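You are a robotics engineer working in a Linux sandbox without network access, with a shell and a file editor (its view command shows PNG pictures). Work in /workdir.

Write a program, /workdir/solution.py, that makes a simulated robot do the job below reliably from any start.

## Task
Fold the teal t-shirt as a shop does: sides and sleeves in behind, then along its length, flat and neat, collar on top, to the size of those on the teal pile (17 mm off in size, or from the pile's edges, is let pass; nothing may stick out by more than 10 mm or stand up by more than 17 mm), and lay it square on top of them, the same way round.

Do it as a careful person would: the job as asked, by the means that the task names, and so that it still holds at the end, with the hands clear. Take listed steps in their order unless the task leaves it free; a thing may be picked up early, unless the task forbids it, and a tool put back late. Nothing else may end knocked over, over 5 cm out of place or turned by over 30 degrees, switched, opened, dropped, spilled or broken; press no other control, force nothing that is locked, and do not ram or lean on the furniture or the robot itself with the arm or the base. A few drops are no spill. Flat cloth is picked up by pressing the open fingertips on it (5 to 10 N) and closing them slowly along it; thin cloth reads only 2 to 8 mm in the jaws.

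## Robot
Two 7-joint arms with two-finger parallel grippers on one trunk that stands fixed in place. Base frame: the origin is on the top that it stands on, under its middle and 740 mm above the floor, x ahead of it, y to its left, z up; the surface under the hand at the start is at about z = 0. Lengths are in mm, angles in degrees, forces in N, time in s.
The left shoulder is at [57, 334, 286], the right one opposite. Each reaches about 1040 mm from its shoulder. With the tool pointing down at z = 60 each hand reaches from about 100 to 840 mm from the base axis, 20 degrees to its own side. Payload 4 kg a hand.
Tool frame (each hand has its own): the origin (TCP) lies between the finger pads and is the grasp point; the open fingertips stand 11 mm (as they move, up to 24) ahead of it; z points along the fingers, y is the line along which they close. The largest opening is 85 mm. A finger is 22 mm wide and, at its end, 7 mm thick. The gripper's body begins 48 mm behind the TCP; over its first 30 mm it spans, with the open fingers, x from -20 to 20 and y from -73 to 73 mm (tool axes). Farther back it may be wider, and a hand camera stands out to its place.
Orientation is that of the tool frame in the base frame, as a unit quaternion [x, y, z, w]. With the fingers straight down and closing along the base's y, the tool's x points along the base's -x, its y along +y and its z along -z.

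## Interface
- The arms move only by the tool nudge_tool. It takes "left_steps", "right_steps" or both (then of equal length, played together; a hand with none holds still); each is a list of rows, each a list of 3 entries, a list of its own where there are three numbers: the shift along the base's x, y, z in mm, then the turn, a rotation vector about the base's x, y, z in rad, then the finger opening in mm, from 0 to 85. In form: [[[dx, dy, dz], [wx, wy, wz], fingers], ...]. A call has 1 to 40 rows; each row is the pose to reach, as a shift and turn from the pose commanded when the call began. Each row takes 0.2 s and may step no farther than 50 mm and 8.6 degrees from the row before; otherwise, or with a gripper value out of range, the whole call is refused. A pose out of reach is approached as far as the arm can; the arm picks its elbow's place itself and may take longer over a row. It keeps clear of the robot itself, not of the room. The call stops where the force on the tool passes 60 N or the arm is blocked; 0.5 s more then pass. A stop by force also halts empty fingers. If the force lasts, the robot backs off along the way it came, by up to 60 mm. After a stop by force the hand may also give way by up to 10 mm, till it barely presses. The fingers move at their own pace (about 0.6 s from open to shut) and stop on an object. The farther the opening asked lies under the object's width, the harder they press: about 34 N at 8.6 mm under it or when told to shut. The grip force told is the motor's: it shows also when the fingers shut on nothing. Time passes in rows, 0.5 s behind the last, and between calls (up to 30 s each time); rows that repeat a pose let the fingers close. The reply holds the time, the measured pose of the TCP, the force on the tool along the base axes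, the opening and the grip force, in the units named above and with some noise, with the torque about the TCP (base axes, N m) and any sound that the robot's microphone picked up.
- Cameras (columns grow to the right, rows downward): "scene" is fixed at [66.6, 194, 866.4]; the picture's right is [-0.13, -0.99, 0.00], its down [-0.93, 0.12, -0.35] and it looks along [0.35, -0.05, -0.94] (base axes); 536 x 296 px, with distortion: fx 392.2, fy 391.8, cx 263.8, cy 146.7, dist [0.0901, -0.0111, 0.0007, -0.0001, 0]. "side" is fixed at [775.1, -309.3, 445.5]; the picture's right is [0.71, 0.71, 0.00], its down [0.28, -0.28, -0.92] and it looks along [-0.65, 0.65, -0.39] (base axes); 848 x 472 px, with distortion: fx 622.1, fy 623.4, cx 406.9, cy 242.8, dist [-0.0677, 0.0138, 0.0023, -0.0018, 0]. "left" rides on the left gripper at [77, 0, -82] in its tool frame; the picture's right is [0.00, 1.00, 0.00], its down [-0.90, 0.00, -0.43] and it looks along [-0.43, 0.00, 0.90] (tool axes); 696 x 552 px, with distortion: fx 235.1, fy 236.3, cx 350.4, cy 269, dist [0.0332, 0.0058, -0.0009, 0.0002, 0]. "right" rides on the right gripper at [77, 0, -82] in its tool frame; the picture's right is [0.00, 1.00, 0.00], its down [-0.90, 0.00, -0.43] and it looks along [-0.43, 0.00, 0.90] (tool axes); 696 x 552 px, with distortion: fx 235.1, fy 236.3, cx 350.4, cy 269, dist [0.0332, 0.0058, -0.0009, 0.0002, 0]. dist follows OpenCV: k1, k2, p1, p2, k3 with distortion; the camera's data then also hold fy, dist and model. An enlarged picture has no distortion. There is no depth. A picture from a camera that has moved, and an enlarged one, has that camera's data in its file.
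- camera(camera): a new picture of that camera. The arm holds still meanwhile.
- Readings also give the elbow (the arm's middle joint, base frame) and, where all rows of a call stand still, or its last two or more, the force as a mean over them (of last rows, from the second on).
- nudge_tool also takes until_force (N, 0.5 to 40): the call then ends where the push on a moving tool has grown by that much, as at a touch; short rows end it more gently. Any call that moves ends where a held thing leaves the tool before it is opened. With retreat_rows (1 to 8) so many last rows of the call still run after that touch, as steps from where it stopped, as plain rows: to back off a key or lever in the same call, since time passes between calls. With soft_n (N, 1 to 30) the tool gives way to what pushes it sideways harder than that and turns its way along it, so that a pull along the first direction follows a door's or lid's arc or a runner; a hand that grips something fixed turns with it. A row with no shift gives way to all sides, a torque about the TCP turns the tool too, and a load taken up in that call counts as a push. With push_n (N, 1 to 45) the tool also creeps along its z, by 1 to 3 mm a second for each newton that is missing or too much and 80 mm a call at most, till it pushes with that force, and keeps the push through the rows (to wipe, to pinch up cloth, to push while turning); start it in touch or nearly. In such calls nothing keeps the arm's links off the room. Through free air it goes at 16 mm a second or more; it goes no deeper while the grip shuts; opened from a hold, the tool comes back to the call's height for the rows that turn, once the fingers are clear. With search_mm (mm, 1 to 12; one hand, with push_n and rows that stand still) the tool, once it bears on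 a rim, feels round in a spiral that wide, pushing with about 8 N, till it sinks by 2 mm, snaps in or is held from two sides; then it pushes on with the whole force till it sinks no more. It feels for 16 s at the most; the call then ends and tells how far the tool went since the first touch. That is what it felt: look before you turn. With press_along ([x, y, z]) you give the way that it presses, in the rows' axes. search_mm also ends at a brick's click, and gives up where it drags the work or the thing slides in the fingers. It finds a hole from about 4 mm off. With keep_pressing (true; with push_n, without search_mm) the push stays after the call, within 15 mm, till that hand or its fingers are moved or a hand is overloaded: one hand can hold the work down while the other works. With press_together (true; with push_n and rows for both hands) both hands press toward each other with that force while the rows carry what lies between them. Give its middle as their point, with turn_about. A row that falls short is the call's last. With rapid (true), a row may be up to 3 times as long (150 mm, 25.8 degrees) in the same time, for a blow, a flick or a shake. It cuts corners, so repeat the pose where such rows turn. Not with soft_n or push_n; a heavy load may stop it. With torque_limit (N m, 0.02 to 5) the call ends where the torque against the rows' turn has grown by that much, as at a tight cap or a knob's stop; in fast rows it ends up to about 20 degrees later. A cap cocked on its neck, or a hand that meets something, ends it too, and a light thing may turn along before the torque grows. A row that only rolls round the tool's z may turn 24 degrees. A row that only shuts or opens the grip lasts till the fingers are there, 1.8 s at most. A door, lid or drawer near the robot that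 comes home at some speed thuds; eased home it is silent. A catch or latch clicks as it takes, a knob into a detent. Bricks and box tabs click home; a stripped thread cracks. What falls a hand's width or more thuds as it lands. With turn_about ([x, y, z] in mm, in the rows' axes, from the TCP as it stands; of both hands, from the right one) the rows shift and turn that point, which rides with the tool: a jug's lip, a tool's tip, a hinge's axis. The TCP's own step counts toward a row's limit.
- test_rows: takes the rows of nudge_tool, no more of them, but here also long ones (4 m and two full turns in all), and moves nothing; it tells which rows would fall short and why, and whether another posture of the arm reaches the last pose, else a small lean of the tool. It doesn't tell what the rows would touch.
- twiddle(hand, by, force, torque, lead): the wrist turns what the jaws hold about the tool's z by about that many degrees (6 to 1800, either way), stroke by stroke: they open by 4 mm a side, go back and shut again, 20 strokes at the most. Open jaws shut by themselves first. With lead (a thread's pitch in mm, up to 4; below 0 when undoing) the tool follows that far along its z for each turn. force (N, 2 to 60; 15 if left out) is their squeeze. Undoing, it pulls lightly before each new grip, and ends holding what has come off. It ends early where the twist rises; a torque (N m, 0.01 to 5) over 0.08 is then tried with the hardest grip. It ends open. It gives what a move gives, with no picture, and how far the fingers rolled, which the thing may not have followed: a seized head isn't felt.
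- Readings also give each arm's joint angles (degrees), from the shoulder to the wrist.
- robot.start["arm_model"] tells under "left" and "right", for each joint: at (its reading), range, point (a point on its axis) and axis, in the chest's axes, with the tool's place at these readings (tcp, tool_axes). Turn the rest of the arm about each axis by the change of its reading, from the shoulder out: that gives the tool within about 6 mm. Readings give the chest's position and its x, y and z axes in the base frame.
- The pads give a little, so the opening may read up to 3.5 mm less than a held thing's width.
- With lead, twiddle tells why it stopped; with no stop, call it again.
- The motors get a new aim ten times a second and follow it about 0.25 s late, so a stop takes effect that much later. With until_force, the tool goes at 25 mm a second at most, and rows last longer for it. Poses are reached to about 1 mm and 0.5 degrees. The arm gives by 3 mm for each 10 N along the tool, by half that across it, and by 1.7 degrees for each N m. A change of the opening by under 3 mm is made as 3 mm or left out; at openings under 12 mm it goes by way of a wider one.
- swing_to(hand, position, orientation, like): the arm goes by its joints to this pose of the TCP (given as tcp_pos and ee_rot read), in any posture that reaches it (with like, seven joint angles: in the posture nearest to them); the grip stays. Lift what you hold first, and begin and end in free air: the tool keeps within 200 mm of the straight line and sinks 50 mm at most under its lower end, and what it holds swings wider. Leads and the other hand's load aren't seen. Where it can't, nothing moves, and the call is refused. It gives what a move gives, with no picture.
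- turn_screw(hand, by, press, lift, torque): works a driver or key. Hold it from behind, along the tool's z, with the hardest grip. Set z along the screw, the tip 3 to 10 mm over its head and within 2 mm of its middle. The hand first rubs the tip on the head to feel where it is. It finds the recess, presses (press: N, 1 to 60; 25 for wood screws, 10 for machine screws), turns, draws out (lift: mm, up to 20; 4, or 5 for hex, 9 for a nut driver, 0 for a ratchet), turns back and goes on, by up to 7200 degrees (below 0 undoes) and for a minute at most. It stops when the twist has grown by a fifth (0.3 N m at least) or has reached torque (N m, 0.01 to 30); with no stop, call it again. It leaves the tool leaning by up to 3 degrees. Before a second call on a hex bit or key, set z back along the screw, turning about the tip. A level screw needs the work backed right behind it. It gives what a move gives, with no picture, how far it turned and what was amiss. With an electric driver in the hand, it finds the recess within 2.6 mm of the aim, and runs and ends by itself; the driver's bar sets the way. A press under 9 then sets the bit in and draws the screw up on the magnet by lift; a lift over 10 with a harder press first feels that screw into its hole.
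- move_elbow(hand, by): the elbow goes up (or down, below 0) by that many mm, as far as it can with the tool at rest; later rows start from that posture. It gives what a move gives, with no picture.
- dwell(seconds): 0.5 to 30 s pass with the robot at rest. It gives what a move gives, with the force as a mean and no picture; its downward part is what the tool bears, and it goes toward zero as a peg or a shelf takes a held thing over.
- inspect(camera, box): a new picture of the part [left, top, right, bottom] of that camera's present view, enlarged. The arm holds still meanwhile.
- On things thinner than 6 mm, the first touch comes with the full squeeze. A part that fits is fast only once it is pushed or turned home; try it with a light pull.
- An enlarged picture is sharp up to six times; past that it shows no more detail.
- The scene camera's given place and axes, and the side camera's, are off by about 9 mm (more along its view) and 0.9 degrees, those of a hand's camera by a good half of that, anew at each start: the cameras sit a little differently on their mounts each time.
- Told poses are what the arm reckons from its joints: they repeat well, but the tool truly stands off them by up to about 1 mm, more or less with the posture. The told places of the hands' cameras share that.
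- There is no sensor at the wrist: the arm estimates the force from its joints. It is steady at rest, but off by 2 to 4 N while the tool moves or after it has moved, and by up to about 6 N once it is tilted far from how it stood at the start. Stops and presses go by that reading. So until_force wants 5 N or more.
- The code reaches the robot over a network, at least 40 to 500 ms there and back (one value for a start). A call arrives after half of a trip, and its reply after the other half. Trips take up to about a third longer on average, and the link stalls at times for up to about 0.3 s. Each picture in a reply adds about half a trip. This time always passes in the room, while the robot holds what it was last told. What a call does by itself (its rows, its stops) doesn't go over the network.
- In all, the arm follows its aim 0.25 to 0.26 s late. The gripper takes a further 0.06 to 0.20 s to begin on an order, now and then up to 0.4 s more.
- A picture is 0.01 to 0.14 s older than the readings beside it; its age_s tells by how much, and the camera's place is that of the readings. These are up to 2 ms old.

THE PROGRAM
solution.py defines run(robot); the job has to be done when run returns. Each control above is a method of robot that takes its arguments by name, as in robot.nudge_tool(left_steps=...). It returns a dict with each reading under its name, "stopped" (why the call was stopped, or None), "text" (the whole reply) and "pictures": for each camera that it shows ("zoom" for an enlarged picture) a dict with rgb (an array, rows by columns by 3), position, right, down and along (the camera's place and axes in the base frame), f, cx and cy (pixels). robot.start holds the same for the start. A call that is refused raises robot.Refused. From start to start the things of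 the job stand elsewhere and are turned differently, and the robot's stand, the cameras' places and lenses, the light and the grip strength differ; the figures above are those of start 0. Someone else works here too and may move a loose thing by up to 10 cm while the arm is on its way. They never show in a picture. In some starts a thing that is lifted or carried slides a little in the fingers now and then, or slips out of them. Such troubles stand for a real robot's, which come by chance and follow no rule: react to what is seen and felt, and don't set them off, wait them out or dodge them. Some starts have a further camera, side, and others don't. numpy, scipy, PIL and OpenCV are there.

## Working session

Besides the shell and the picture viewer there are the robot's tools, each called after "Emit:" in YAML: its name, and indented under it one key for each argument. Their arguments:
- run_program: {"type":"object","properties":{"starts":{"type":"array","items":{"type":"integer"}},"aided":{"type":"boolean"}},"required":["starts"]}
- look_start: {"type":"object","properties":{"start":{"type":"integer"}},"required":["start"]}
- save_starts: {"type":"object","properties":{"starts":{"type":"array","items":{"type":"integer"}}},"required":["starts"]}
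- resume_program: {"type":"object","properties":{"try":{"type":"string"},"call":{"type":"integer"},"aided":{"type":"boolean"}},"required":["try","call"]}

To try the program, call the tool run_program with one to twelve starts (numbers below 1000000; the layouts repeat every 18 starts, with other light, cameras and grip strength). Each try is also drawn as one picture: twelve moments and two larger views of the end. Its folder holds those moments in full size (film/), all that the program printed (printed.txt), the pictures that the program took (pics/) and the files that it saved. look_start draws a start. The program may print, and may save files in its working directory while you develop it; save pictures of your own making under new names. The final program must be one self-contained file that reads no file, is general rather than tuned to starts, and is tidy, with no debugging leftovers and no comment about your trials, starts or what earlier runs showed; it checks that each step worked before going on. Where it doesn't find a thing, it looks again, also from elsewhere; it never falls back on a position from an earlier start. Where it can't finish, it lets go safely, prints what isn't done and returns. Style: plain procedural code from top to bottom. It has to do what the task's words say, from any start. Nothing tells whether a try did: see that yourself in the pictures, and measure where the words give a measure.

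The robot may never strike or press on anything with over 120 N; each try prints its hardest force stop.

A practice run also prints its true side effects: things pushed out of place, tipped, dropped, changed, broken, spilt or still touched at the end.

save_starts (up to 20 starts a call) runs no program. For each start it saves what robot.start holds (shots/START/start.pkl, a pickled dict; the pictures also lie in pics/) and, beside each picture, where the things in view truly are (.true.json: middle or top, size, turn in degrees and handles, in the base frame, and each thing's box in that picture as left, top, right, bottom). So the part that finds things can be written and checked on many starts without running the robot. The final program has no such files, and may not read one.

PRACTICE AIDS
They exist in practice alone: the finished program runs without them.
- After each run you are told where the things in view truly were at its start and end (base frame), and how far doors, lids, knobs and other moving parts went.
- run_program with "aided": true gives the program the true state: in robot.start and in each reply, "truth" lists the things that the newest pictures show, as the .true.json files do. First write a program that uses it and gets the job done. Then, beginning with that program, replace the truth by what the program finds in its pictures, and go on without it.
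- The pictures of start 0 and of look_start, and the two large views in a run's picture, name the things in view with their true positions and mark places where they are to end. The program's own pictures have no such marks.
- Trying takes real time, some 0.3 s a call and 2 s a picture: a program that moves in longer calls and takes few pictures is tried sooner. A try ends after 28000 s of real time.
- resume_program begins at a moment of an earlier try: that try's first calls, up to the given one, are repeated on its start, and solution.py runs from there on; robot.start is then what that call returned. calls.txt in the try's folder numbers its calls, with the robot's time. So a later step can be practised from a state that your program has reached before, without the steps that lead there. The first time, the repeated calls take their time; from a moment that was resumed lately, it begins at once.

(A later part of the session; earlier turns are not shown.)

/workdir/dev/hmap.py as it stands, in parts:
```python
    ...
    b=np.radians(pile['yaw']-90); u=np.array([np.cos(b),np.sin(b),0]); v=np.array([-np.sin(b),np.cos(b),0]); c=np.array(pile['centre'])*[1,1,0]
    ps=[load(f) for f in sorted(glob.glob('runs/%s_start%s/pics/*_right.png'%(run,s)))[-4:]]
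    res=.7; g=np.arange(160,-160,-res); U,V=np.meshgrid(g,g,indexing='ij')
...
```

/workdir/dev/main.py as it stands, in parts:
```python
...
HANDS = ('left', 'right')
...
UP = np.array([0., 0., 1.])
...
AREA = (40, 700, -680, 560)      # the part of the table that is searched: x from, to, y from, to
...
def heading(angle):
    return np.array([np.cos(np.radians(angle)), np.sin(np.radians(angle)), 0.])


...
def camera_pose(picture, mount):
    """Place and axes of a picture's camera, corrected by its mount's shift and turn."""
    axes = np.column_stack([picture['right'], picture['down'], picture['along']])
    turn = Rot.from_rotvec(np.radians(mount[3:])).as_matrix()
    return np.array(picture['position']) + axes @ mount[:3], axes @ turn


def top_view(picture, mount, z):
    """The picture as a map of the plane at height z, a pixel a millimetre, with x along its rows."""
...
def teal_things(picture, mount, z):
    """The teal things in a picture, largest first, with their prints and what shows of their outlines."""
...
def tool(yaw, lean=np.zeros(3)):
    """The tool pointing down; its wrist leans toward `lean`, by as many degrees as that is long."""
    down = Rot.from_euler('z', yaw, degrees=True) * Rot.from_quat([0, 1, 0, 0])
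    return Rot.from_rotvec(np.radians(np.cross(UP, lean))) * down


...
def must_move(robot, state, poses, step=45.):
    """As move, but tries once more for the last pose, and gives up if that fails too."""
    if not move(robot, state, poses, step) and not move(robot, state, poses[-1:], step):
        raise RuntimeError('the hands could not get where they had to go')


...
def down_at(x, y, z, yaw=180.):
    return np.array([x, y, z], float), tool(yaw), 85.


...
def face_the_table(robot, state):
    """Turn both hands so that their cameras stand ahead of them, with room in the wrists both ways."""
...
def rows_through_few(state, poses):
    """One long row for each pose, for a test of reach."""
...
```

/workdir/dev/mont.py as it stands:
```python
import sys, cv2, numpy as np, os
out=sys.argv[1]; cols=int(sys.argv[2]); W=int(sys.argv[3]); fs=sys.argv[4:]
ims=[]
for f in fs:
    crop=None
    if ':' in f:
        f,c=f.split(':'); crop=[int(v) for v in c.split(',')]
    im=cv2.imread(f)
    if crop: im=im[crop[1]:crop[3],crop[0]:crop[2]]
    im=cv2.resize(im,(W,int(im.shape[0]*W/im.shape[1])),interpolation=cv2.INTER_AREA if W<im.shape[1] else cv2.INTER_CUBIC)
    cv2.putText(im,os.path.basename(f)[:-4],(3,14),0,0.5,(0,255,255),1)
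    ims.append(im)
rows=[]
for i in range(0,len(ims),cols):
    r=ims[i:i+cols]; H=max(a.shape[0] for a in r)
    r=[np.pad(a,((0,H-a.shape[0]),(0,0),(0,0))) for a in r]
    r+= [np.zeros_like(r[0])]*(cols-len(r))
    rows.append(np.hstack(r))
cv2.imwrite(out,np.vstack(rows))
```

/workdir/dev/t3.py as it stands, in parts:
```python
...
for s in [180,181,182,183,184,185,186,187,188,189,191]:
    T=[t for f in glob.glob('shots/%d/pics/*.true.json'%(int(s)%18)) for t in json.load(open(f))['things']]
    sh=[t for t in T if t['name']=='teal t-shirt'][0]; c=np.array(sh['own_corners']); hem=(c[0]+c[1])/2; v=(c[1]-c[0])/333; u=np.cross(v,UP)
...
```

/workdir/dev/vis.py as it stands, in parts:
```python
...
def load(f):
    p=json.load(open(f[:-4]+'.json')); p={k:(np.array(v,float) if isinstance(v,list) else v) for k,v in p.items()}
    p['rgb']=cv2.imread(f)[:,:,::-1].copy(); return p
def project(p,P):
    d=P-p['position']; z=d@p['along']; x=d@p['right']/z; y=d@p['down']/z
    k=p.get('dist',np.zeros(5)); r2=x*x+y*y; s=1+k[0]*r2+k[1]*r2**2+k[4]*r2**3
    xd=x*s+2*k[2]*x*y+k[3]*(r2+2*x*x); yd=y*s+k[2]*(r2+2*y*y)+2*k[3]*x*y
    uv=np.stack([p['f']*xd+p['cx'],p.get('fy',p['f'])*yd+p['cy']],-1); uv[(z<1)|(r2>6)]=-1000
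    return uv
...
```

```bash
cd /workdir; cat > dev/brief.py <<'E'
import sys,re,glob
for d in sorted(glob.glob('runs/%s_start*'%sys.argv[1])):
    if len(sys.argv)>2 and d.split('start')[1] not in sys.argv[2:]: continue
    L=open(d+'/log.txt').read().split('\n'); print('==',d.split('start')[1],L[0] if L[0].startswith('layout') else '')
    fs=[l for l in L if l.startswith('## find_shirt')]
    print(' pile',[re.findall(r'[-\d.]+',l)[3:6] for l in L if l.startswith('## find_pile')],'pinch',[l[9:].replace('True','T') for l in L if l.startswith('## pinch')])
    for l in fs[2:]:
        m=re.search(r"'widths', (\[.*?\]), 'print', ([-\d.]+).*?([\d.]+)\)\)$",l); print(' strip',m.groups() if m else l[:120])
    t=[l.split()[2]+':'+l.split()[3] for l in L if l.startswith('## TOP')]
    if t: print(' ',*t)
    for l in L:
        if l.startswith('## check_result'): print('  ',re.sub(r".*'END', \[\[.*?\]\], ",'',l) if 'END' in l else l)
        if 'STOP' in l or 'TEXT' in l or 'False' in l: print('  !',l[:200])
E
python dev/brief.py 010
```

```text
== 540 layout 0 {'PINCH_INSET': 24.0, 'TUCK': 19.0}
 pile [['219.4', '184.1', '40.2'], ['221.6', '185.8', '36.7']] pinch ['(T, [4.3, 4.0])', '(T, [4.0, 4.3])', '(T, [7.6, 7.2])']
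 strip ('[188.9, 184.8, 180.5]', '2.2', '24.0')
  before:78.0 left:79.0 right:74.0 far:73.0 after:73.0
   [[-88, -101, 52], [106, -85, 65], [104, 92, 52], [-90, 100, 45]], 78.0, 1001)
   [[-89, -98, 48], [110, -89, 57], [107, 92, 46], [-90, 105, 42]], 73.0, 1405)
== 541 layout 1 {'PAT_STRIP': True}
 pile [['220.3', '185.5', '39.7'], ['221.0', '186.1', '38.5']] pinch ['(T, [5.3, 3.6])', '(T, [3.1, 4.8])', '(T, [8.4, 8.4])']
 strip ('[185.6, 185.4, 181.0]', '-2.1', '23.0')
 strip ('[195.8, 188.9, 185.6]', '-3.5', '18.0')
  before:76.0 left:76.0 right:75.0 far:74.0 after:74.0
   [[106, -96, 60], [113, 89, 62], [-93, 100, 58], [-95, -94, 45]], 76.0, 1092)
  ! 82 nudge t=201.3 | l 430,100,323.7 Fz0.6 gap 85.1/0 | r 256,-373,96.2 Fz1.3 gap 0.0/25  TEXT ['right hand out of reach, approached as far as the arm can: row 37 (row 37: joint 4 at its end (1 is at th
   [[113, -96, 59], [115, 90, 53], [-96, 96, 54], [-94, -99, 46]], 74.0, 1441)
== 542 layout 2 {}
 pile [['221.4', '186.4', '35.9'], ['221.4', '186.1', '36.2']] pinch ['(T, [4.3, 4.3])', '(T, [3.9, 3.9])', '(T, [6.6, 7.4])']
 strip ('[185.8, 175.5, 173.4]', '-4.5', '23.0')
  before:75.0 left:74.0 right:71.0 far:70.0 after:70.0
   [[109, -81, 64], [109, 90, 58], [-100, 94, 51], [-92, -96, 58]], 75.0, 800)
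  ! 70 nudge t=151.2 | l 429,100,323.8 Fz1.1 gap 85.0/0 | r 257,-316,102.6 Fz1.3 gap 0.0/26  TEXT ['right hand out of reach, approached as far as the arm can: row 37 (row 37: joint 4 at its end (1 is at t
   [[114, -79, 58], [112, 93, 47], [-98, 101, 46], [-93, -94, 54]], 70.0, 1157)
== 543 layout 3 {'PINCH_INSET': 24.0, 'TUCK': 19.0}
 pile [['221.0', '184.6', '41.3'], ['221.5', '185.1', '40.6']] pinch ['(T, [4.4, 3.6])', '(T, [5.2, 4.4])', '(T, [7.6, 6.8])']
 strip ('[185.7, 180.8, 173.1]', '-1.7', '22.0')
  before:78.0 left:79.0 right:74.0 far:74.0 after:74.0
   [[-90, -98, 57], [109, -84, 69], [101, 89, 62], [-96, 96, 68]], 78.0, 833)
  ! 70 nudge t=147.4 | l 430,100,323.5 Fz-0.6 gap 85.2/0 | r 256,-302,98.3 Fz-0.1 gap 0.0/20  TEXT ['right hand out of reach, approached as far as the arm can: row 32 (row 32: joint 4 at its end (1 is at 
   [[-88, -101, 56], [112, -84, 61], [115, 80, 48], [-95, 97, 66]], 74.0, 1189)
== 544 layout 4 {'PAT_STRIP': True}
 pile [['221.8', '188.0', '38.5'], ['221.0', '187.4', '39.7']] pinch ['(T, [3.9, 3.9])', '(T, [4.5, 3.9])', '(T, [8.1, 8.4])']
 strip ('[201.1, 187.7, 177.4]', '-2.5', '22.0')
 strip ('[208.3, 190.2, 186.9]', '-4.0', '19.0')
  before:77.0 left:77.0 right:70.0 far:71.0 after:71.0
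   [[108, -91, 69], [115, 90, 60], [-96, 92, 59], [-90, -93, 57]], 77.0, 1087)
  ! 82 nudge t=202.0 | l 430,99,323.3 Fz1.0 gap 84.8/0 | r 229,-406,120.4 Fz-0.8 gap 0.0/19  TEXT ['right hand out of reach, approached as far as the arm can: row 32 (row 32: joint 4 at its end (1 is at t
   [[116, -93, 55], [113, 94, 52], [-96, 92, 56], [-82, -101, 52]], 71.0, 1427)
== 545 layout 5 {}
 pile [['222.0', '186.6', '38.7'], ['221.7', '186.3', '39.6']] pinch ['(T, [3.9, 4.5])', '(T, [3.3, 3.6])', '(T, [6.9, 7.2])']
 strip ('[197.8, 190.2, 184.8]', '3.1', '22.0')
  before:87.0 left:87.0 right:73.0 far:73.0 after:73.0
   [[106, -91, 60], [109, 93, 56], [-76, 112, 50], [-80, -114, 46]], 87.0, 865)
   [[109, -92, 52], [110, 95, 49], [-100, 84, 54], [-79, -115, 35]], 73.0, 1260)
== 546 layout 6 {'PINCH_INSET': 24.0, 'TUCK': 19.0}
 pile [['220.7', '184.3', '39.0'], ['221.3', '184.4', '38.5']] pinch ['(T, [3.2, 4.3])', '(T, [3.2, 4.9])', '(T, [6.5, 7.6])']
 strip ('[190.2, 183.9, 177.7]', '1.0', '21.0')
  ! 69 nudge t=173.0 | l 422,82,317.6 Fz1.7 gap 85.1/0 | r 318,-362,292.0 Fz1.0 gap 84.8/0  TEXT ['left hand out of reach, approached as far as the arm can: row 12 (row 12: joint 6, 7 at its end (1 is at 
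  ! 70 nudge t=174.3 | l 423,84,317.9 Fz1.5 gap 85.1/0 | r 318,-362,291.9 Fz1.4 gap 84.8/0  TEXT ['left hand out of reach, approached as far as the arm can: row 1 (row 1: joint 6, 7 at its end (1 is at th
== 547 layout 7 {'PAT_STRIP': True}
 pile [['221.4', '187.7', '38.2'], ['220.8', '187.3', '39.2']] pinch ['(T, [3.9, 3.9])', '(T, [4.4, 4.4])', '(T, [8.7, 8.5])']
 strip ('[193.6, 190.3, 183.8]', '3.2', '20.0')
 strip ('[203.5, 195.6, 189.3]', '2.3', '19.0')
  before:78.0 left:78.0 right:73.0 far:73.0 after:73.0
   [[103, -99, 61], [113, 95, 63], [-99, 107, 57], [-106, -81, 67]], 78.0, 1053)
  ! 82 nudge t=180.6 | l 430,100,324.5 Fz-0.7 gap 85.1/0 | r 233,-403,115.9 Fz-0.7 gap 0.0/28  TEXT ['right hand out of reach, approached as far as the arm can: row 32 (row 32: joint 4 at its end (1 is at
   [[106, -99, 57], [117, 96, 52], [-101, 108, 51], [-102, -91, 55]], 73.0, 1374)
== 548 layout 8 {}
 pile [['220.2', '185.9', '36.7'], ['221.1', '186.6', '35.4']] pinch ['(T, [3.6, 3.6])', '(T, [4.0, 3.6])', '(T, [7.1, 7.1])']
 strip ('[189.5, 186.9, 185.7]', '-0.3', '22.0')
  before:74.0 left:74.0 right:69.0 far:69.0 after:69.0
   [[104, -91, 68], [107, 92, 67], [-92, 103, 46], [-93, -105, 43]], 74.0, 771)
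  ! 70 nudge t=136.1 | l 430,99,323.5 Fz0.4 gap 84.8/0 | r 246,-257,98.5 Fz0.0 gap 0.0/27  TEXT ['right hand out of reach, approached as far as the arm can: row 37 (row 37: joint 4 at its end (1 is at the
  ! 74 nudge t=148.6 | l 430,99,323.6 Fz0.4 gap 84.8/0 | r 235,-417,105.3 Fz0.1 gap 0.0/28  TEXT ['right hand out of reach, approached as far as the arm can: row 32 (row 32: joint 4 at its end (1 is at th
   [[109, -91, 59], [109, 95, 57], [-94, 103, 44], [-90, -105, 41]], 69.0, 1117)
== 549 layout 9 {'PINCH_INSET': 24.0, 'TUCK': 19.0}
 pile [['220.6', '185.7', '36.7'], ['220.6', '185.4', '37.4']] pinch ['(T, [4.0, 4.0])', '(T, [4.5, 4.0])', '(T, [7.5, 8.5])']
 strip ('[190.5, 178.7, 173.2]', '-0.7', '20.0')
  before:77.0 left:77.0 right:69.0 far:68.0 after:68.0
   [[-90, -106, 52], [107, -81, 67], [106, 88, 59], [-105, 75, 57]], 77.0, 804)
  ! 70 nudge t=151.7 | l 430,100,324.1 Fz-1.8 gap 85.2/0 | r 248,-321,115.9 Fz1.3 gap 0.0/17  TEXT ['right hand out of reach, approached as far as the arm can: row 37 (row 37: joint 4 at its end (1 is at 
   [[-89, -108, 48], [114, -80, 55], [109, 93, 53], [-105, 74, 56]], 68.0, 1202)
== 550 layout 10 {'PAT_STRIP': True}
 pile [['221.0', '185.3', '38.6']] pinch ['(T, [3.8, 4.5])']
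  ! 25 nudge t=53.6 | l 520,93,134.2 Fz1.2 gap 3.8/7 | r 124,135,136.0 Fz1.0 gap 4.5/9 STOP stopped in row 14 (right hand): the arm was blocked (arm near the robot's body); the commanded pose is now the m
  ! 26 nudge t=55.9 | l 521,93,180.0 Fz-0.2 gap 44.2/0 | r 124,135,181.4 Fz-0.4 gap 44.5/0  TEXT ['stops so far: 1']
  ! 27 nudge t=57.8 | l 521,93,279.4 Fz0.2 gap 44.2/0 | r 124,135,280.1 Fz0.5 gap 44.5/0  TEXT ['stops so far: 1']
  ! ## fold_side False
  ! 28 nudge t=61.6 | l 351,47,409.1 Fz-0.9 gap 85.1/0 | r 341,-329,285.4 Fz0.2 gap 85.1/0  TEXT ['stops so far: 1']
  ! 30 nudge t=64.0 | l 330,211,409.7 Fz-0.4 gap 85.1/0 | r 340,-331,284.2 Fz-0.2 gap 85.1/0  TEXT ['stops so far: 1']
  ! 32 nudge t=66.2 | l 363,114,409.4 Fz-1.8 gap 85.1/0 | r 340,-331,283.8 Fz-0.3 gap 85.1/0  TEXT ['stops so far: 1']
  ! 34 nudge t=68.5 | l 363,112,408.4 Fz-1.2 gap 60.5/0 | r 340,-330,283.8 Fz0.1 gap 60.2/0  TEXT ['stops so far: 1']
  ! 35 nudge t=69.3 | l 363,112,408.5 Fz-1.1 gap 60.5/0 | r 340,-330,283.8 Fz0.1 gap 60.2/0  TEXT ['stops so far: 1']
== 557 layout 17 {}
 pile [['220.9', '187.9', '39.1'], ['221.9', '188.8', '37.5']] pinch ['(T, [3.5, 4.5])', '(T, [3.8, 3.8])', '(T, [7.0, 7.0])']
 strip ('[191.7, 186.2, 183.5]', '-0.6', '22.0')
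  before:78.0 left:78.0 right:70.0 far:70.0 after:70.0
   [[114, -79, 58], [113, 94, 61], [-97, 96, 50], [-90, -97, 59]], 78.0, 836)
  ! 74 nudge t=155.5 | l 430,100,324.1 Fz0.8 gap 85.1/0 | r 241,-430,92.0 Fz0.4 gap 0.0/27  TEXT ['right hand out of reach, approached as far as the arm can: row 32 (row 32: joint 4 at its end (1 is at th
   [[109, -88, 63], [116, 97, 52], [-96, 105, 42], [-86, -99, 54]], 70.0, 1192)
```

```bash
cd /workdir; cat > dev/hmap2.py <<'E'
import os,sys,glob,json,pickle; sys.path.insert(0,'dev')
from vis import *
from main import camera_pose
# usage: out run idxlist(comma sets;) starts
out=sys.argv[1]; run=sys.argv[2]; sets=[[int(i) for i in t.split(',')] for t in sys.argv[3].split(':')]; rows=[]
res=1.; g=np.arange(140,-140,-res); U,V=np.meshgrid(g,g,indexing='ij')
for s in sys.argv[4:]:
    T=[t for f in glob.glob('shots/%d/pics/*.true.json'%(int(s)%18)) for t in json.load(open(f))['things']]
    pile=max([t for t in T if t['name'].startswith('folded')],key=lambda t:t['centre'][2])
    b=np.radians(pile['yaw']-90); u=np.array([np.cos(b),np.sin(b),0]); v=np.array([-np.sin(b),np.cos(b),0]); c=np.array(pile['centre'])*[1,1,0]
    mounts=pickle.load(open('runs/%s_start%s/state.pkl'%(run,s),'rb'))[0]
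    fs=sorted(glob.glob('runs/%s_start%s/pics/*_right.png'%(run,s))); ims=[]
    for idx in sets:
        ps=[load(fs[i]) for i in idx]
        for p in ps:
            pl,ax=camera_pose(p,mounts['right']); p['position']=pl; p['right'],p['down'],p['along']=ax.T
        zs=np.arange(36,92,1.); cost=[]
        for z in zs:
            P=c+U[...,None]*u+V[...,None]*v+[0,0,z]; I=[]
            for p in ps:
                uv=project(p,P).astype(np.float32); im=cv2.remap(p['rgb'].astype(np.float32).sum(2),uv[...,0],uv[...,1],cv2.INTER_LINEAR)
                im=np.log(im+10); im=cv2.GaussianBlur(im,(0,0),.7)-cv2.GaussianBlur(im,(0,0),2.5); im/=np.sqrt(cv2.GaussianBlur(im*im,(0,0),4))+1e-4; I.append(im)
            cost.append(cv2.GaussianBlur(I[0]*I[2]+I[1]*I[2]+.5*I[0]*I[1],(0,0),6))
        cost=np.array(cost); H=zs[cost.argmax(0)]; conf=cost.max(0)
        im=cv2.applyColorMap(np.clip((H-42)/42*255,0,255).astype(np.uint8),cv2.COLORMAP_TURBO); im[conf<.25]=0
        px=lambda a,b:(int((140-b)/res),int((140-a)/res))
        uv=project(ps[2],c+U[...,None]*u+V[...,None]*v+[0,0,56]).astype(np.float32); ph=cv2.remap(ps[2]['rgb'],uv[...,0],uv[...,1],cv2.INTER_CUBIC)[:,:,::-1]
        ph=np.clip(ph*1.5,0,255).astype(np.uint8).copy()
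        for q in (im,ph): cv2.rectangle(q,px(114.5,94.5),px(-114.5,-94.5),(255,255,255),1)
        for a in range(-80,101,36):
            for b in (-76,-38,0,38,76):
                x,y=px(a,b); cv2.putText(im,'%d'%H[y,x],(x-8,y+4),0,.38,(0,0,0),1)
        cv2.putText(ph,s,(5,15),0,.6,(255,255,255),2); ims+=[ph,im]
    rows.append(np.vstack(ims))
cv2.imwrite(out,np.hstack(rows))
E
python dev/hmap2.py /tmp/a.png 010 ' -10,-9,-8:-4,-3,-2' 540 542 545 548 549 557
```

```text
(no output)
```

View /tmp/a.png

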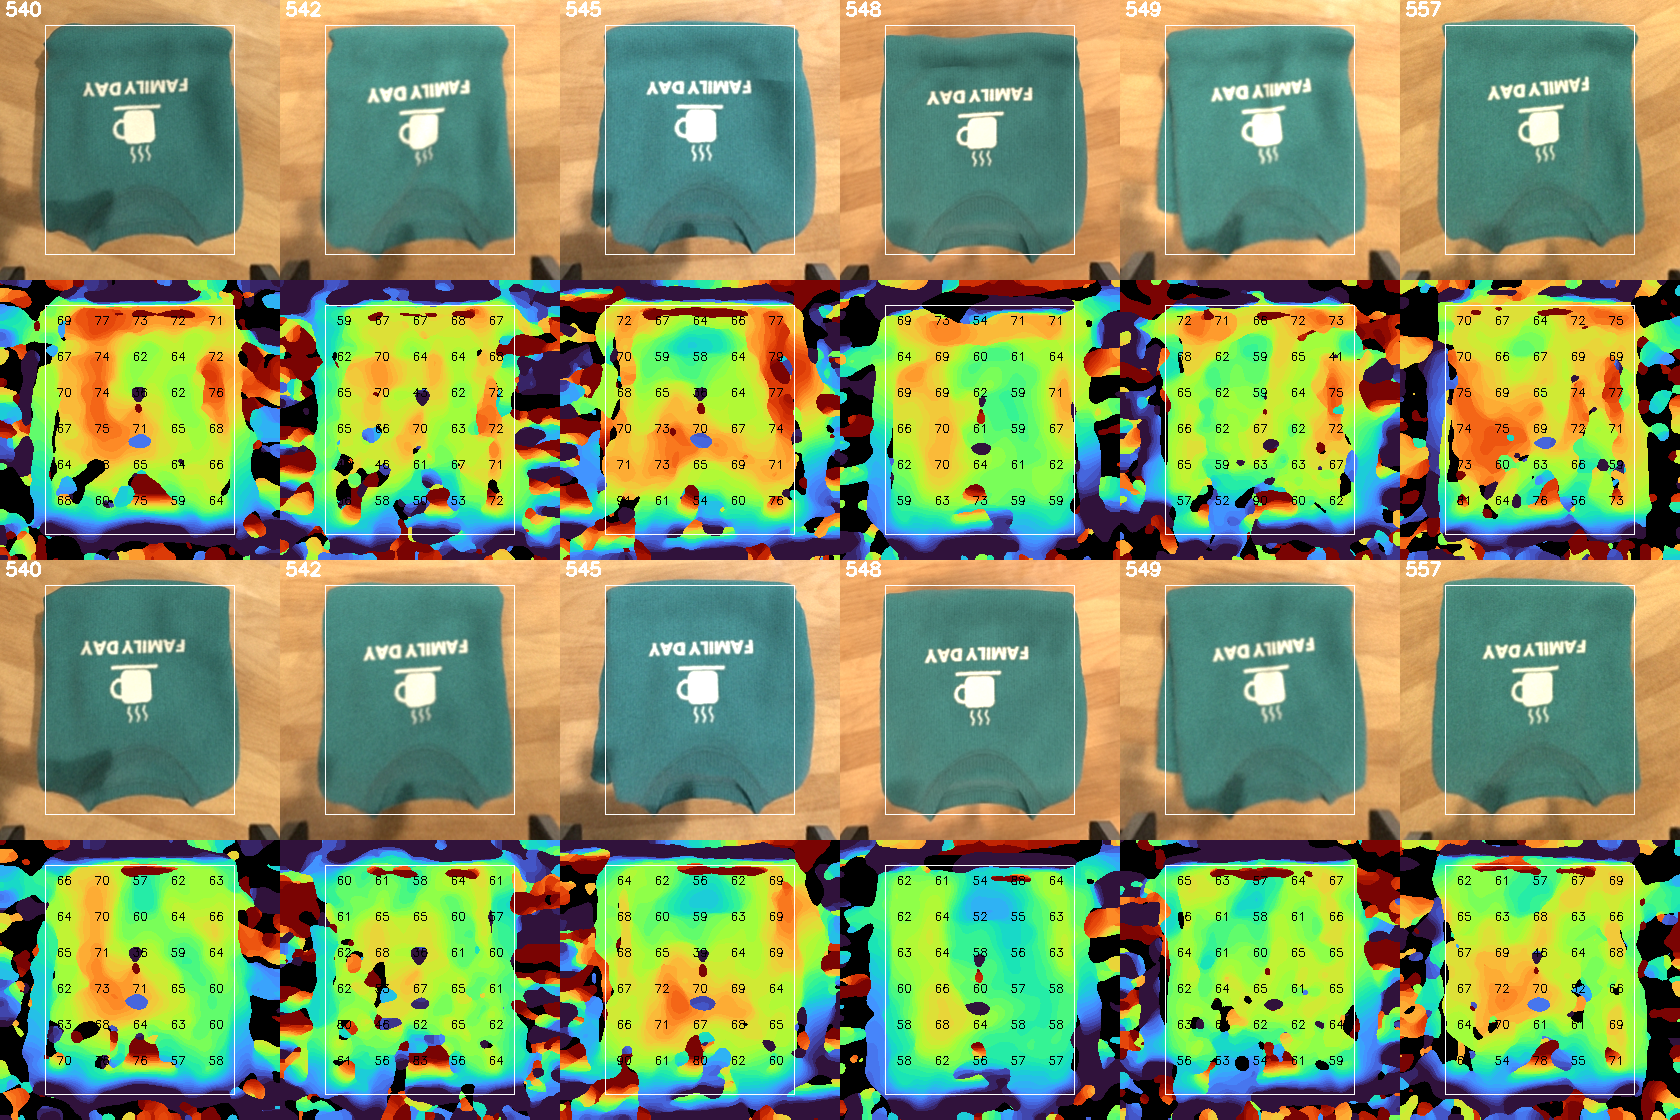

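```bash
cd /workdir; python dev/hmap2.py /tmp/a.png 010 ' -10,-9,-8:-4,-3,-2' 541 544 547 543; F=""; for s in 541 544 547 545 548 549; do F="$F $(ls runs/010_start$s/pics/*left.png | tail -1)"; done; python dev/mont.py /tmp/b.png 3 560 $F; python - <<'E'
import cv2,numpy as np
a=cv2.imread('/tmp/a.png');b=cv2.imread('/tmp/b.png'); print(a.shape,b.shape)
E
```

```text
(1120, 1120, 3) (888, 1680, 3)
```

View /tmp/a.png

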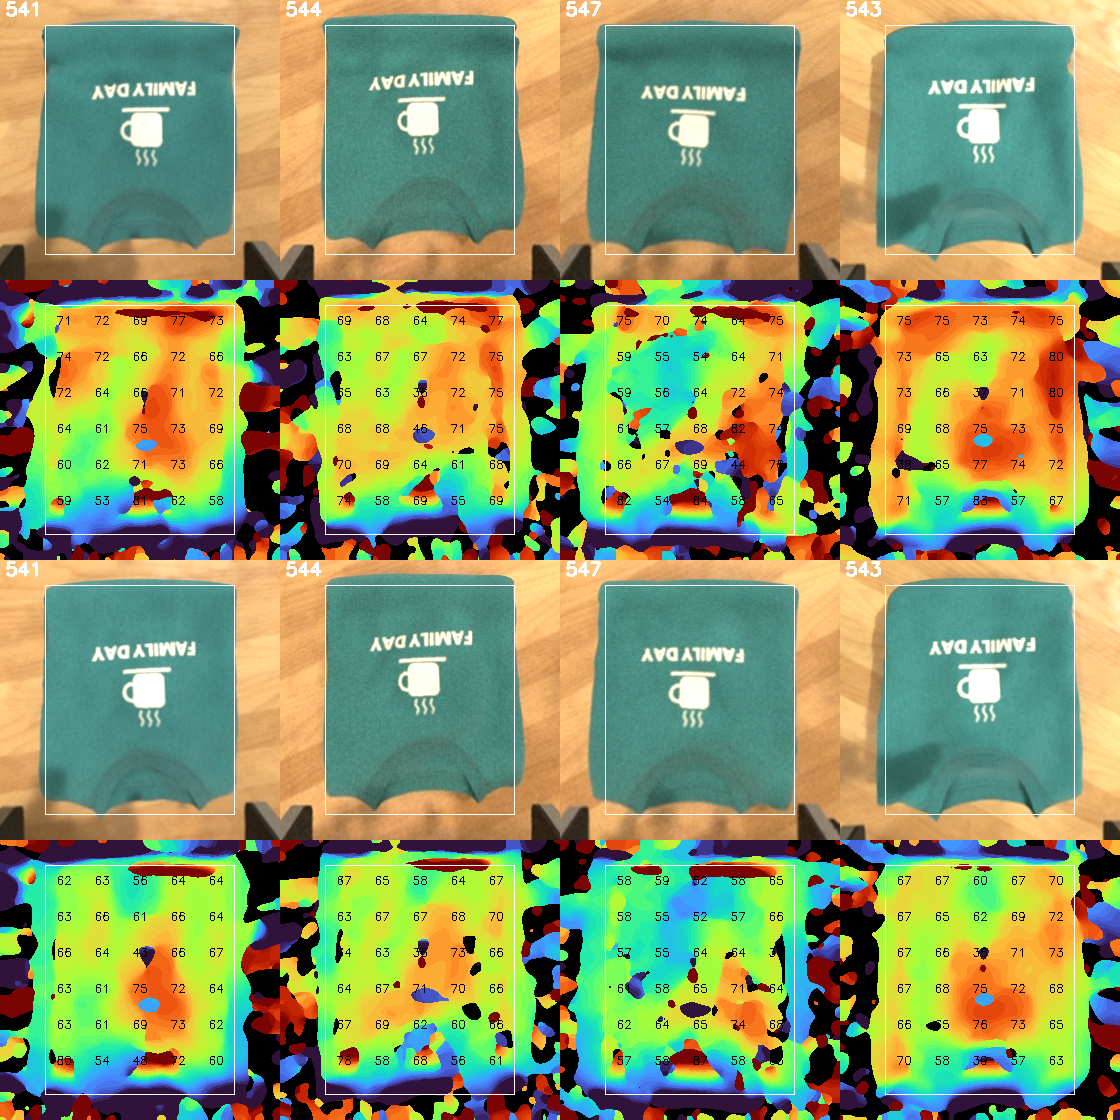

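View /tmp/b.png

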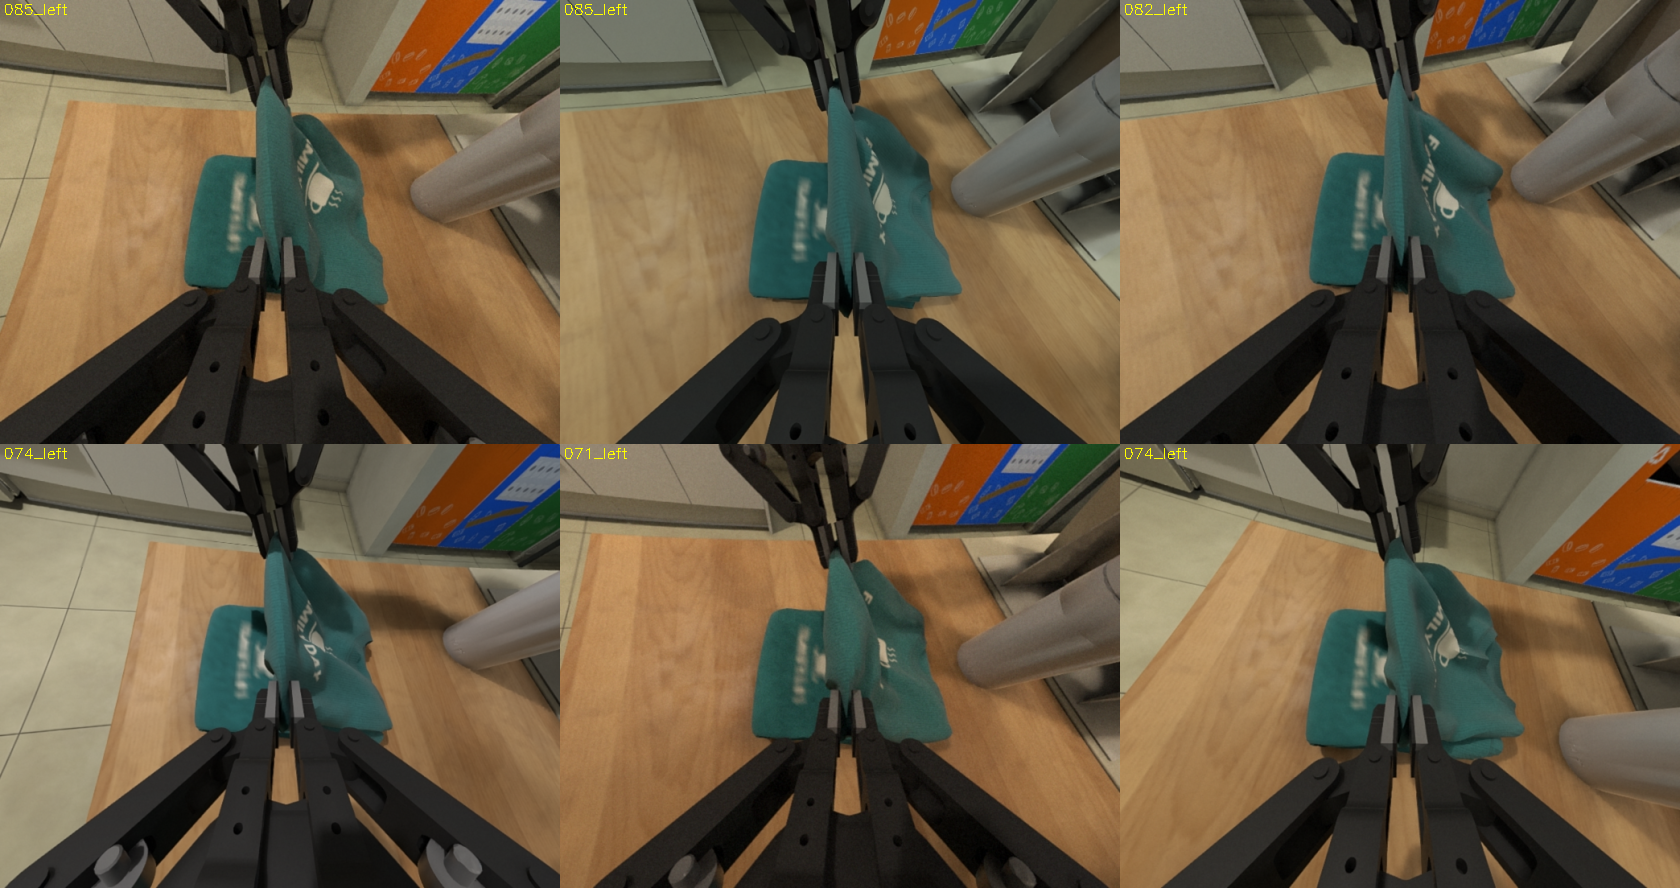

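```bash
cd /workdir; cp dev/var.py dev/var010.py; cat > /tmp/v.py <<'E'

def run(robot):
    state = {'reading': robot.start}
    face_the_table(robot, state)
    must_move(robot, state, [{'left': down_at(330, 90, 385), 'right': down_at(340, -330, 260)}])
    must_move(robot, state, [{'left': down_at(530, 0, 190), 'right': down_at(150, 0, 190)}])
    import re
    for yaw in (-8, 8):
      for x in (100, 115, 130, 145, 160, 175):
        line = []
        for y in (-60, -20, 20, 60):
            ahead = heading(yaw); out = -heading(yaw + 90); turn = tool(180 + yaw)
            places = {'right': np.array([x, y, 0.]), 'left': np.array([x, y, 0.]) + 395 * ahead}
            def grip(z, outward=0.): return {h: (places[h] + z * UP + outward * out, turn, 0) for h in HANDS}
            arc = [(-0.44, 0.74), (-1.06, 1.14), (-1.01, 0.97), (-0.79, 0.82), (-0.62, 0.53), (-0.27, 0.36)]
            poses = [grip(190), grip(5)] + [grip(h * 162 - 19, w * 162) for w, h in arc] + [grip(8, 30)]
            t = robot.test_rows(**rows_through_few(state, poses))['text']
            t = [l for l in t.split('\n') if not l.startswith(('left_', 'right_', 'chest', 'clock', 'left joints', 'right joints'))]
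            line.append('ok' if 'every row' in t[0] else t[0][:110])
        print(yaw, x, line)
    t = robot.test_rows(**rows_through_few(state, [{'right': (np.array([225, -340, 45.]), tool(180, 12 * heading(0)), 0)}]))['text']
    print(t[-300:])
E
cat dev/main.py /tmp/v.py > solution.py
```

```text
(no output)
```

Emit:
run_program:
  starts: [550]
  aided: true

```text
start 550: the program crashed; ended at 26 s after 53 calls; force stops 0; side effects: none; picture: runs/011_start550/film.png
truly, at the start (base frame, mm): teal t-shirt middle [301.0, 79.0, 2.0], its own corners (two of the hem, then the upper outer ends) [[515.0, -109.0, 2.0], [547.0, 223.0, 2.0], [211.0, 342.0, 3.0], [162.0, -161.0, 3.0]], the middle of its top edge [99.0, 99.0, 2.0], 100% lying open; folded teal t-shirt middle [317.0, -398.0, 31.0], turned 102.0 degrees; folded teal t-shirt middle [303.0, -398.0, 10.0], turned 99.0 degrees
truly, at the end (base frame, mm): teal t-shirt middle [301.0, 79.0, 2.0], its own corners (two of the hem, then the upper outer ends) [[515.0, -109.0, 2.0], [547.0, 223.0, 2.0], [211.0, 342.0, 3.0], [162.0, -161.0, 3.0]], the middle of its top edge [99.0, 99.0, 2.0], 100% lying open
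-8 100 ['ok', 'ok', 'ok', 'ok']
-8 115 ['ok', 'ok', 'ok', 'ok']
-8 130 ['ok', 'ok', 'ok', 'ok']
-8 145 ['ok', 'ok', 'ok', 'ok']
-8 160 ['ok', 'ok', 'ok', 'ok']
-8 175 ['ok', 'ok', 'ok', 'ok']
8 100 ['ok', 'ok', 'ok', 'right hand would fall short: row 4, 5 (row 4: the arm would meet the other arm; short by 37.0 mm and 0.0 degre']
8 115 ['ok', 'ok', 'ok', 'right hand would fall short: row 4, 5 (row 4: the arm would meet the other arm; short by 35.0 mm and 0.0 degre']
8 130 ['ok', 'ok', 'ok', 'right hand would fall short: row 4, 5 (row 4: the arm would meet the other arm; short by 29.0 mm and 0.0 degre']
8 145 ['ok', 'ok', 'ok', 'right hand would fall short: row 4, 5 (row 4: the arm would meet the other arm; short by 17.0 mm and 0.0 degre']
8 160 ['ok', 'ok', 'ok', 'ok']
8 175 ['ok', 'ok', 'ok', 'ok']
Traceback (most recent call last):
  File "solution.py", line 610, in run
    t = robot.test_rows(**rows_through_few(state, [{'right': (np.array([225, -340, 45.]), tool(180, 12 * heading(0)), 0)}]))['text']
        ~~~~~~~~~~~~~~~^^^^^^^^^^^^^^^^^^^^^^^^^^^^^^^^^^^^^^^^^^^^^^^^^^^^^^^^^^^^^^^^^^^^^^^^^^^^^^^^^^^^^^^^^^^^^^^^^^^^^
Refused: the rows must be a list of 1 to 40 entries
```

```bash
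cd /workdir; ls runs/010_start550/film; sed -n 20,34p runs/010_start550/log.txt | cut -c1-330; grep -n "25" runs/010_start550/calls.txt | head -3 | cut -c1-600; python dev/mont.py /tmp/a.png 2 800 runs/010_start550/film/08* runs/010_start550/film/09* shots/10/pics/000_scene.png runs/010_start550/pics/$(ls runs/010_start550/pics | grep right.png | tail -1)
```

```text
00_0s.png
01_8s.png
02_18s.png
03_25s.png
04_31s.png
05_36s.png
06_43s.png
07_50s.png
08_56s.png
09_62s.png
10_69s.png
11_69s.png
17 nudge t=36.3 | l 330,79,409.8 Fz1.1 gap 85.1/0 | r 340,-331,283.9 Fz0.6 gap 85.1/0  
18 camera {'camera': 'left'}
## find_shirt ([532.9, 57.1, -5.7, 447.3, 1.0], 'widths', [331.5, 332.0, 398.5], 'print', -1.3, ([[-1, -167, 2], [-2, 167, 2], [-349, 251, 3], [-347, -254, 3], [-436, -2, 2]], 8.0))
19 nudge t=40.8 | l 503,-39,59.5 Fz-0.5 gap 44.2/0 | r 117,5,59.7 Fz-0.7 gap 44.2/0  
20 camera {'camera': 'left'}
21 camera {'camera': 'right'}
## still_there True
22 nudge t=42.6 | l 504,-38,35.7 Fz1.0 gap 44.2/0 | r 119,4,35.8 Fz0.1 gap 44.2/0  
23 nudge t=43.6 | l 504,-38,24.6 Fz4.9 gap 44.5/0 | r 118,5,24.3 Fz5.0 gap 44.5/1  
24 nudge t=50.4 | l 505,-39,26.5 Fz8.1 gap 3.8/7 | r 118,6,26.8 Fz9.0 gap 4.5/10  
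## pinch (True, [3.8, 4.5])
25 nudge t=53.6 | l 520,93,134.2 Fz1.2 gap 3.8/7 | r 124,135,136.0 Fz1.0 gap 4.5/9 STOP stopped in row 14 (right hand): the arm was blocked (arm near the robot's body); the commanded pose is now the measured one TEXT ['stops so far: 1', "stopped in row 14 (right hand): the arm was blocked (arm near the robot's body); the command
26 nudge t=55.9 | l 521,93,180.0 Fz-0.2 gap 44.2/0 | r 124,135,181.4 Fz-0.4 gap 44.5/0  TEXT ['stops so far: 1']
27 nudge t=57.8 | l 521,93,279.4 Fz0.2 gap 44.2/0 | r 124,135,280.1 Fz0.5 gap 44.5/0  TEXT ['stops so far: 1']
## fold_side False
8:8 25.2 s nudge_tool
9:9 25.2 s camera
10:10 25.5 s camera
```

View /tmp/a.png

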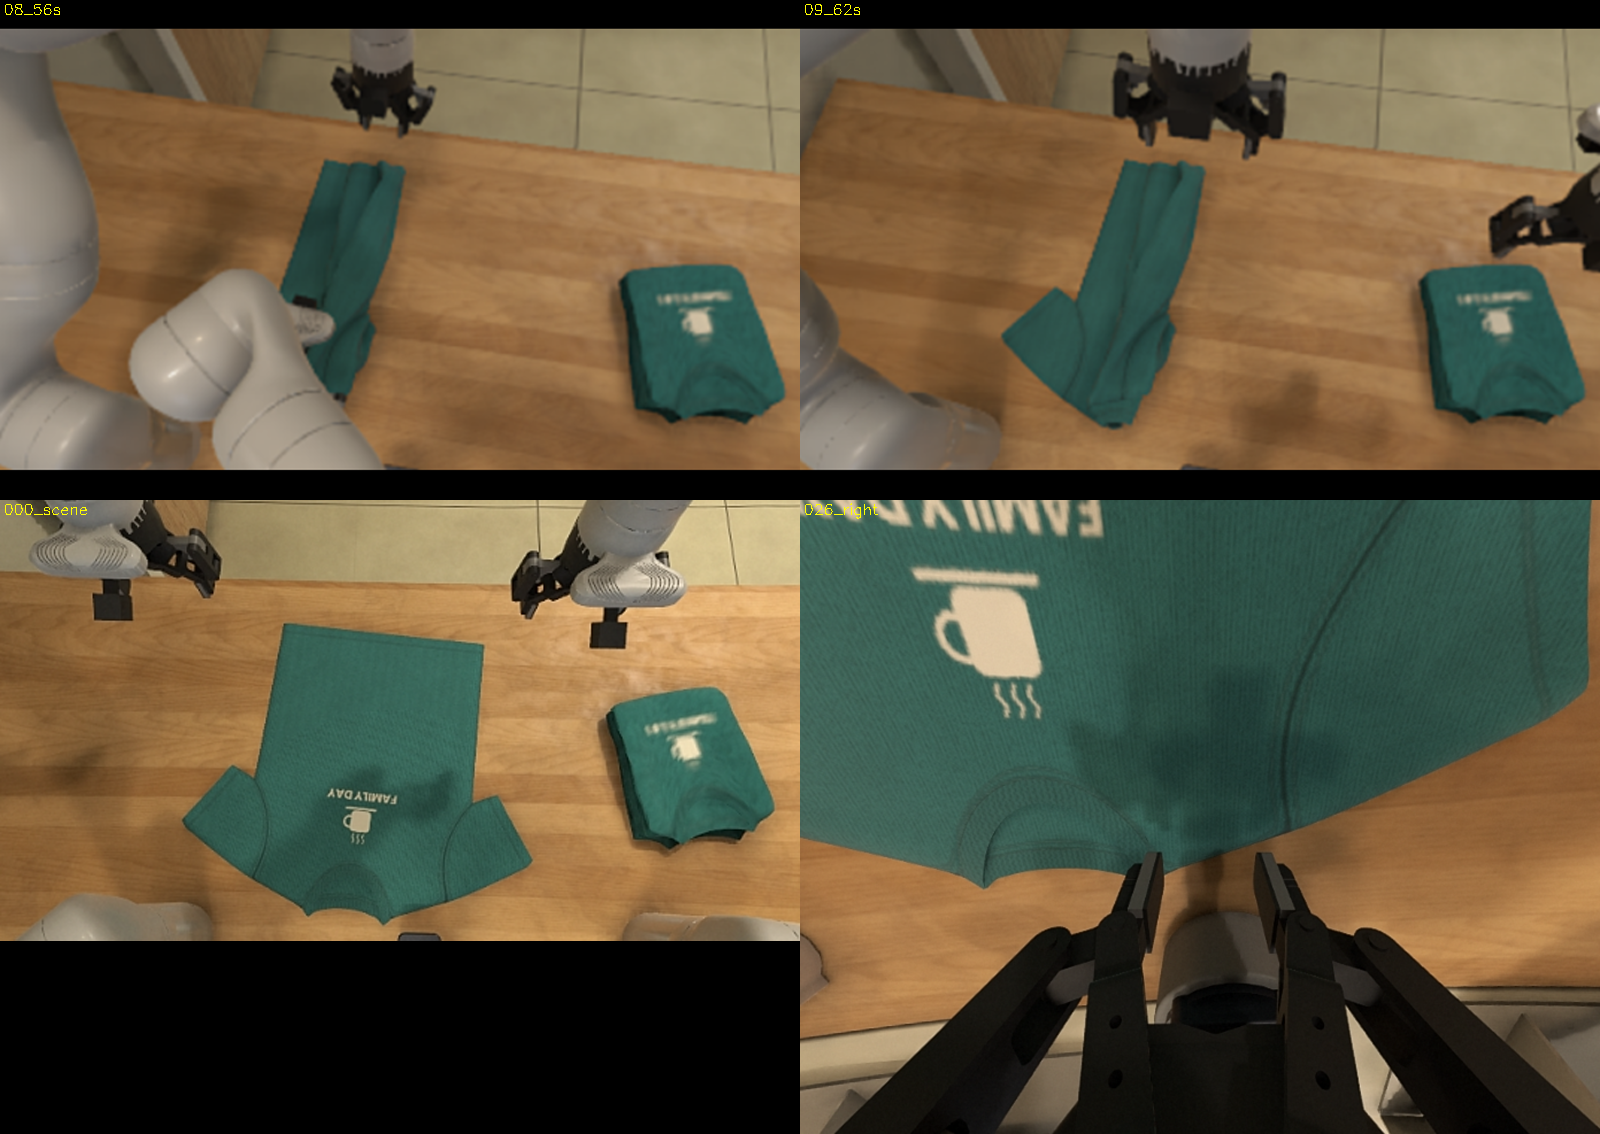

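```bash
cd /workdir; cat > dev/t6.py <<'E'
import sys,glob,pickle; sys.path.insert(0,'dev')
from vis import load
from main import *
ims=[]
for s in (540,541,542,543,544,545,547,548,549,557):
    mounts,pile=pickle.load(open('runs/010_start%d/state.pkl'%s,'rb'))
    f=sorted(glob.glob('runs/010_start%d/pics/*left.png'%s))[-2]
    p=load(f); z=pile['top']-6; ths=teal_things(p,mounts['left'],z)
    im=np.clip(top_view(p,mounts['left'],z),0,255).astype(np.uint8)[:,:,::-1].copy()
    for q in pile['outline']: im[int(q[0]-AREA[0]),int(q[1]-AREA[2])]=(0,255,255)
    for th in ths:
        for q in th['edge']: im[min(659,int(q[0]-AREA[0])),int(q[1]-AREA[2])]=255
        q=th['print']
        if q is not None: cv2.circle(im,(int(q[1]-AREA[2]),int(q[0]-AREA[0])),3,(0,0,255),-1); print(s,np.round(q-pile['print'],1),th['area'])
    c=(pile['middle'][:2]-[AREA[0],AREA[2]]).astype(int)
    ims.append(im[c[0]-180:c[0]+180,c[1]-180:c[1]+180][::-1,::-1])
cv2.imwrite('/tmp/a.png',np.vstack([np.hstack(ims[:5]),np.hstack(ims[5:])]))
E
python dev/t6.py
```

```text
540 [ 1.6 -0.5  4. ] 37077.0
541 [ 3.  -2.5  4. ] 37633.0
542 [1.6 0.2 4. ] 37821.0
543 [ 2.8 -0.7  4. ] 36959.0
544 [-6.3 -1.3  4. ] 78960.5
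545 [ 4.3 -0.6  4. ] 110191.5
547 [-14.2   8.9   4. ] 82273.5
548 [ 2.2 -1.7  4. ] 37964.5
549 [ 2.4 -3.3  4. ] 37791.5
557 [ 2.8 -0.6  4. ] 38155.5
```

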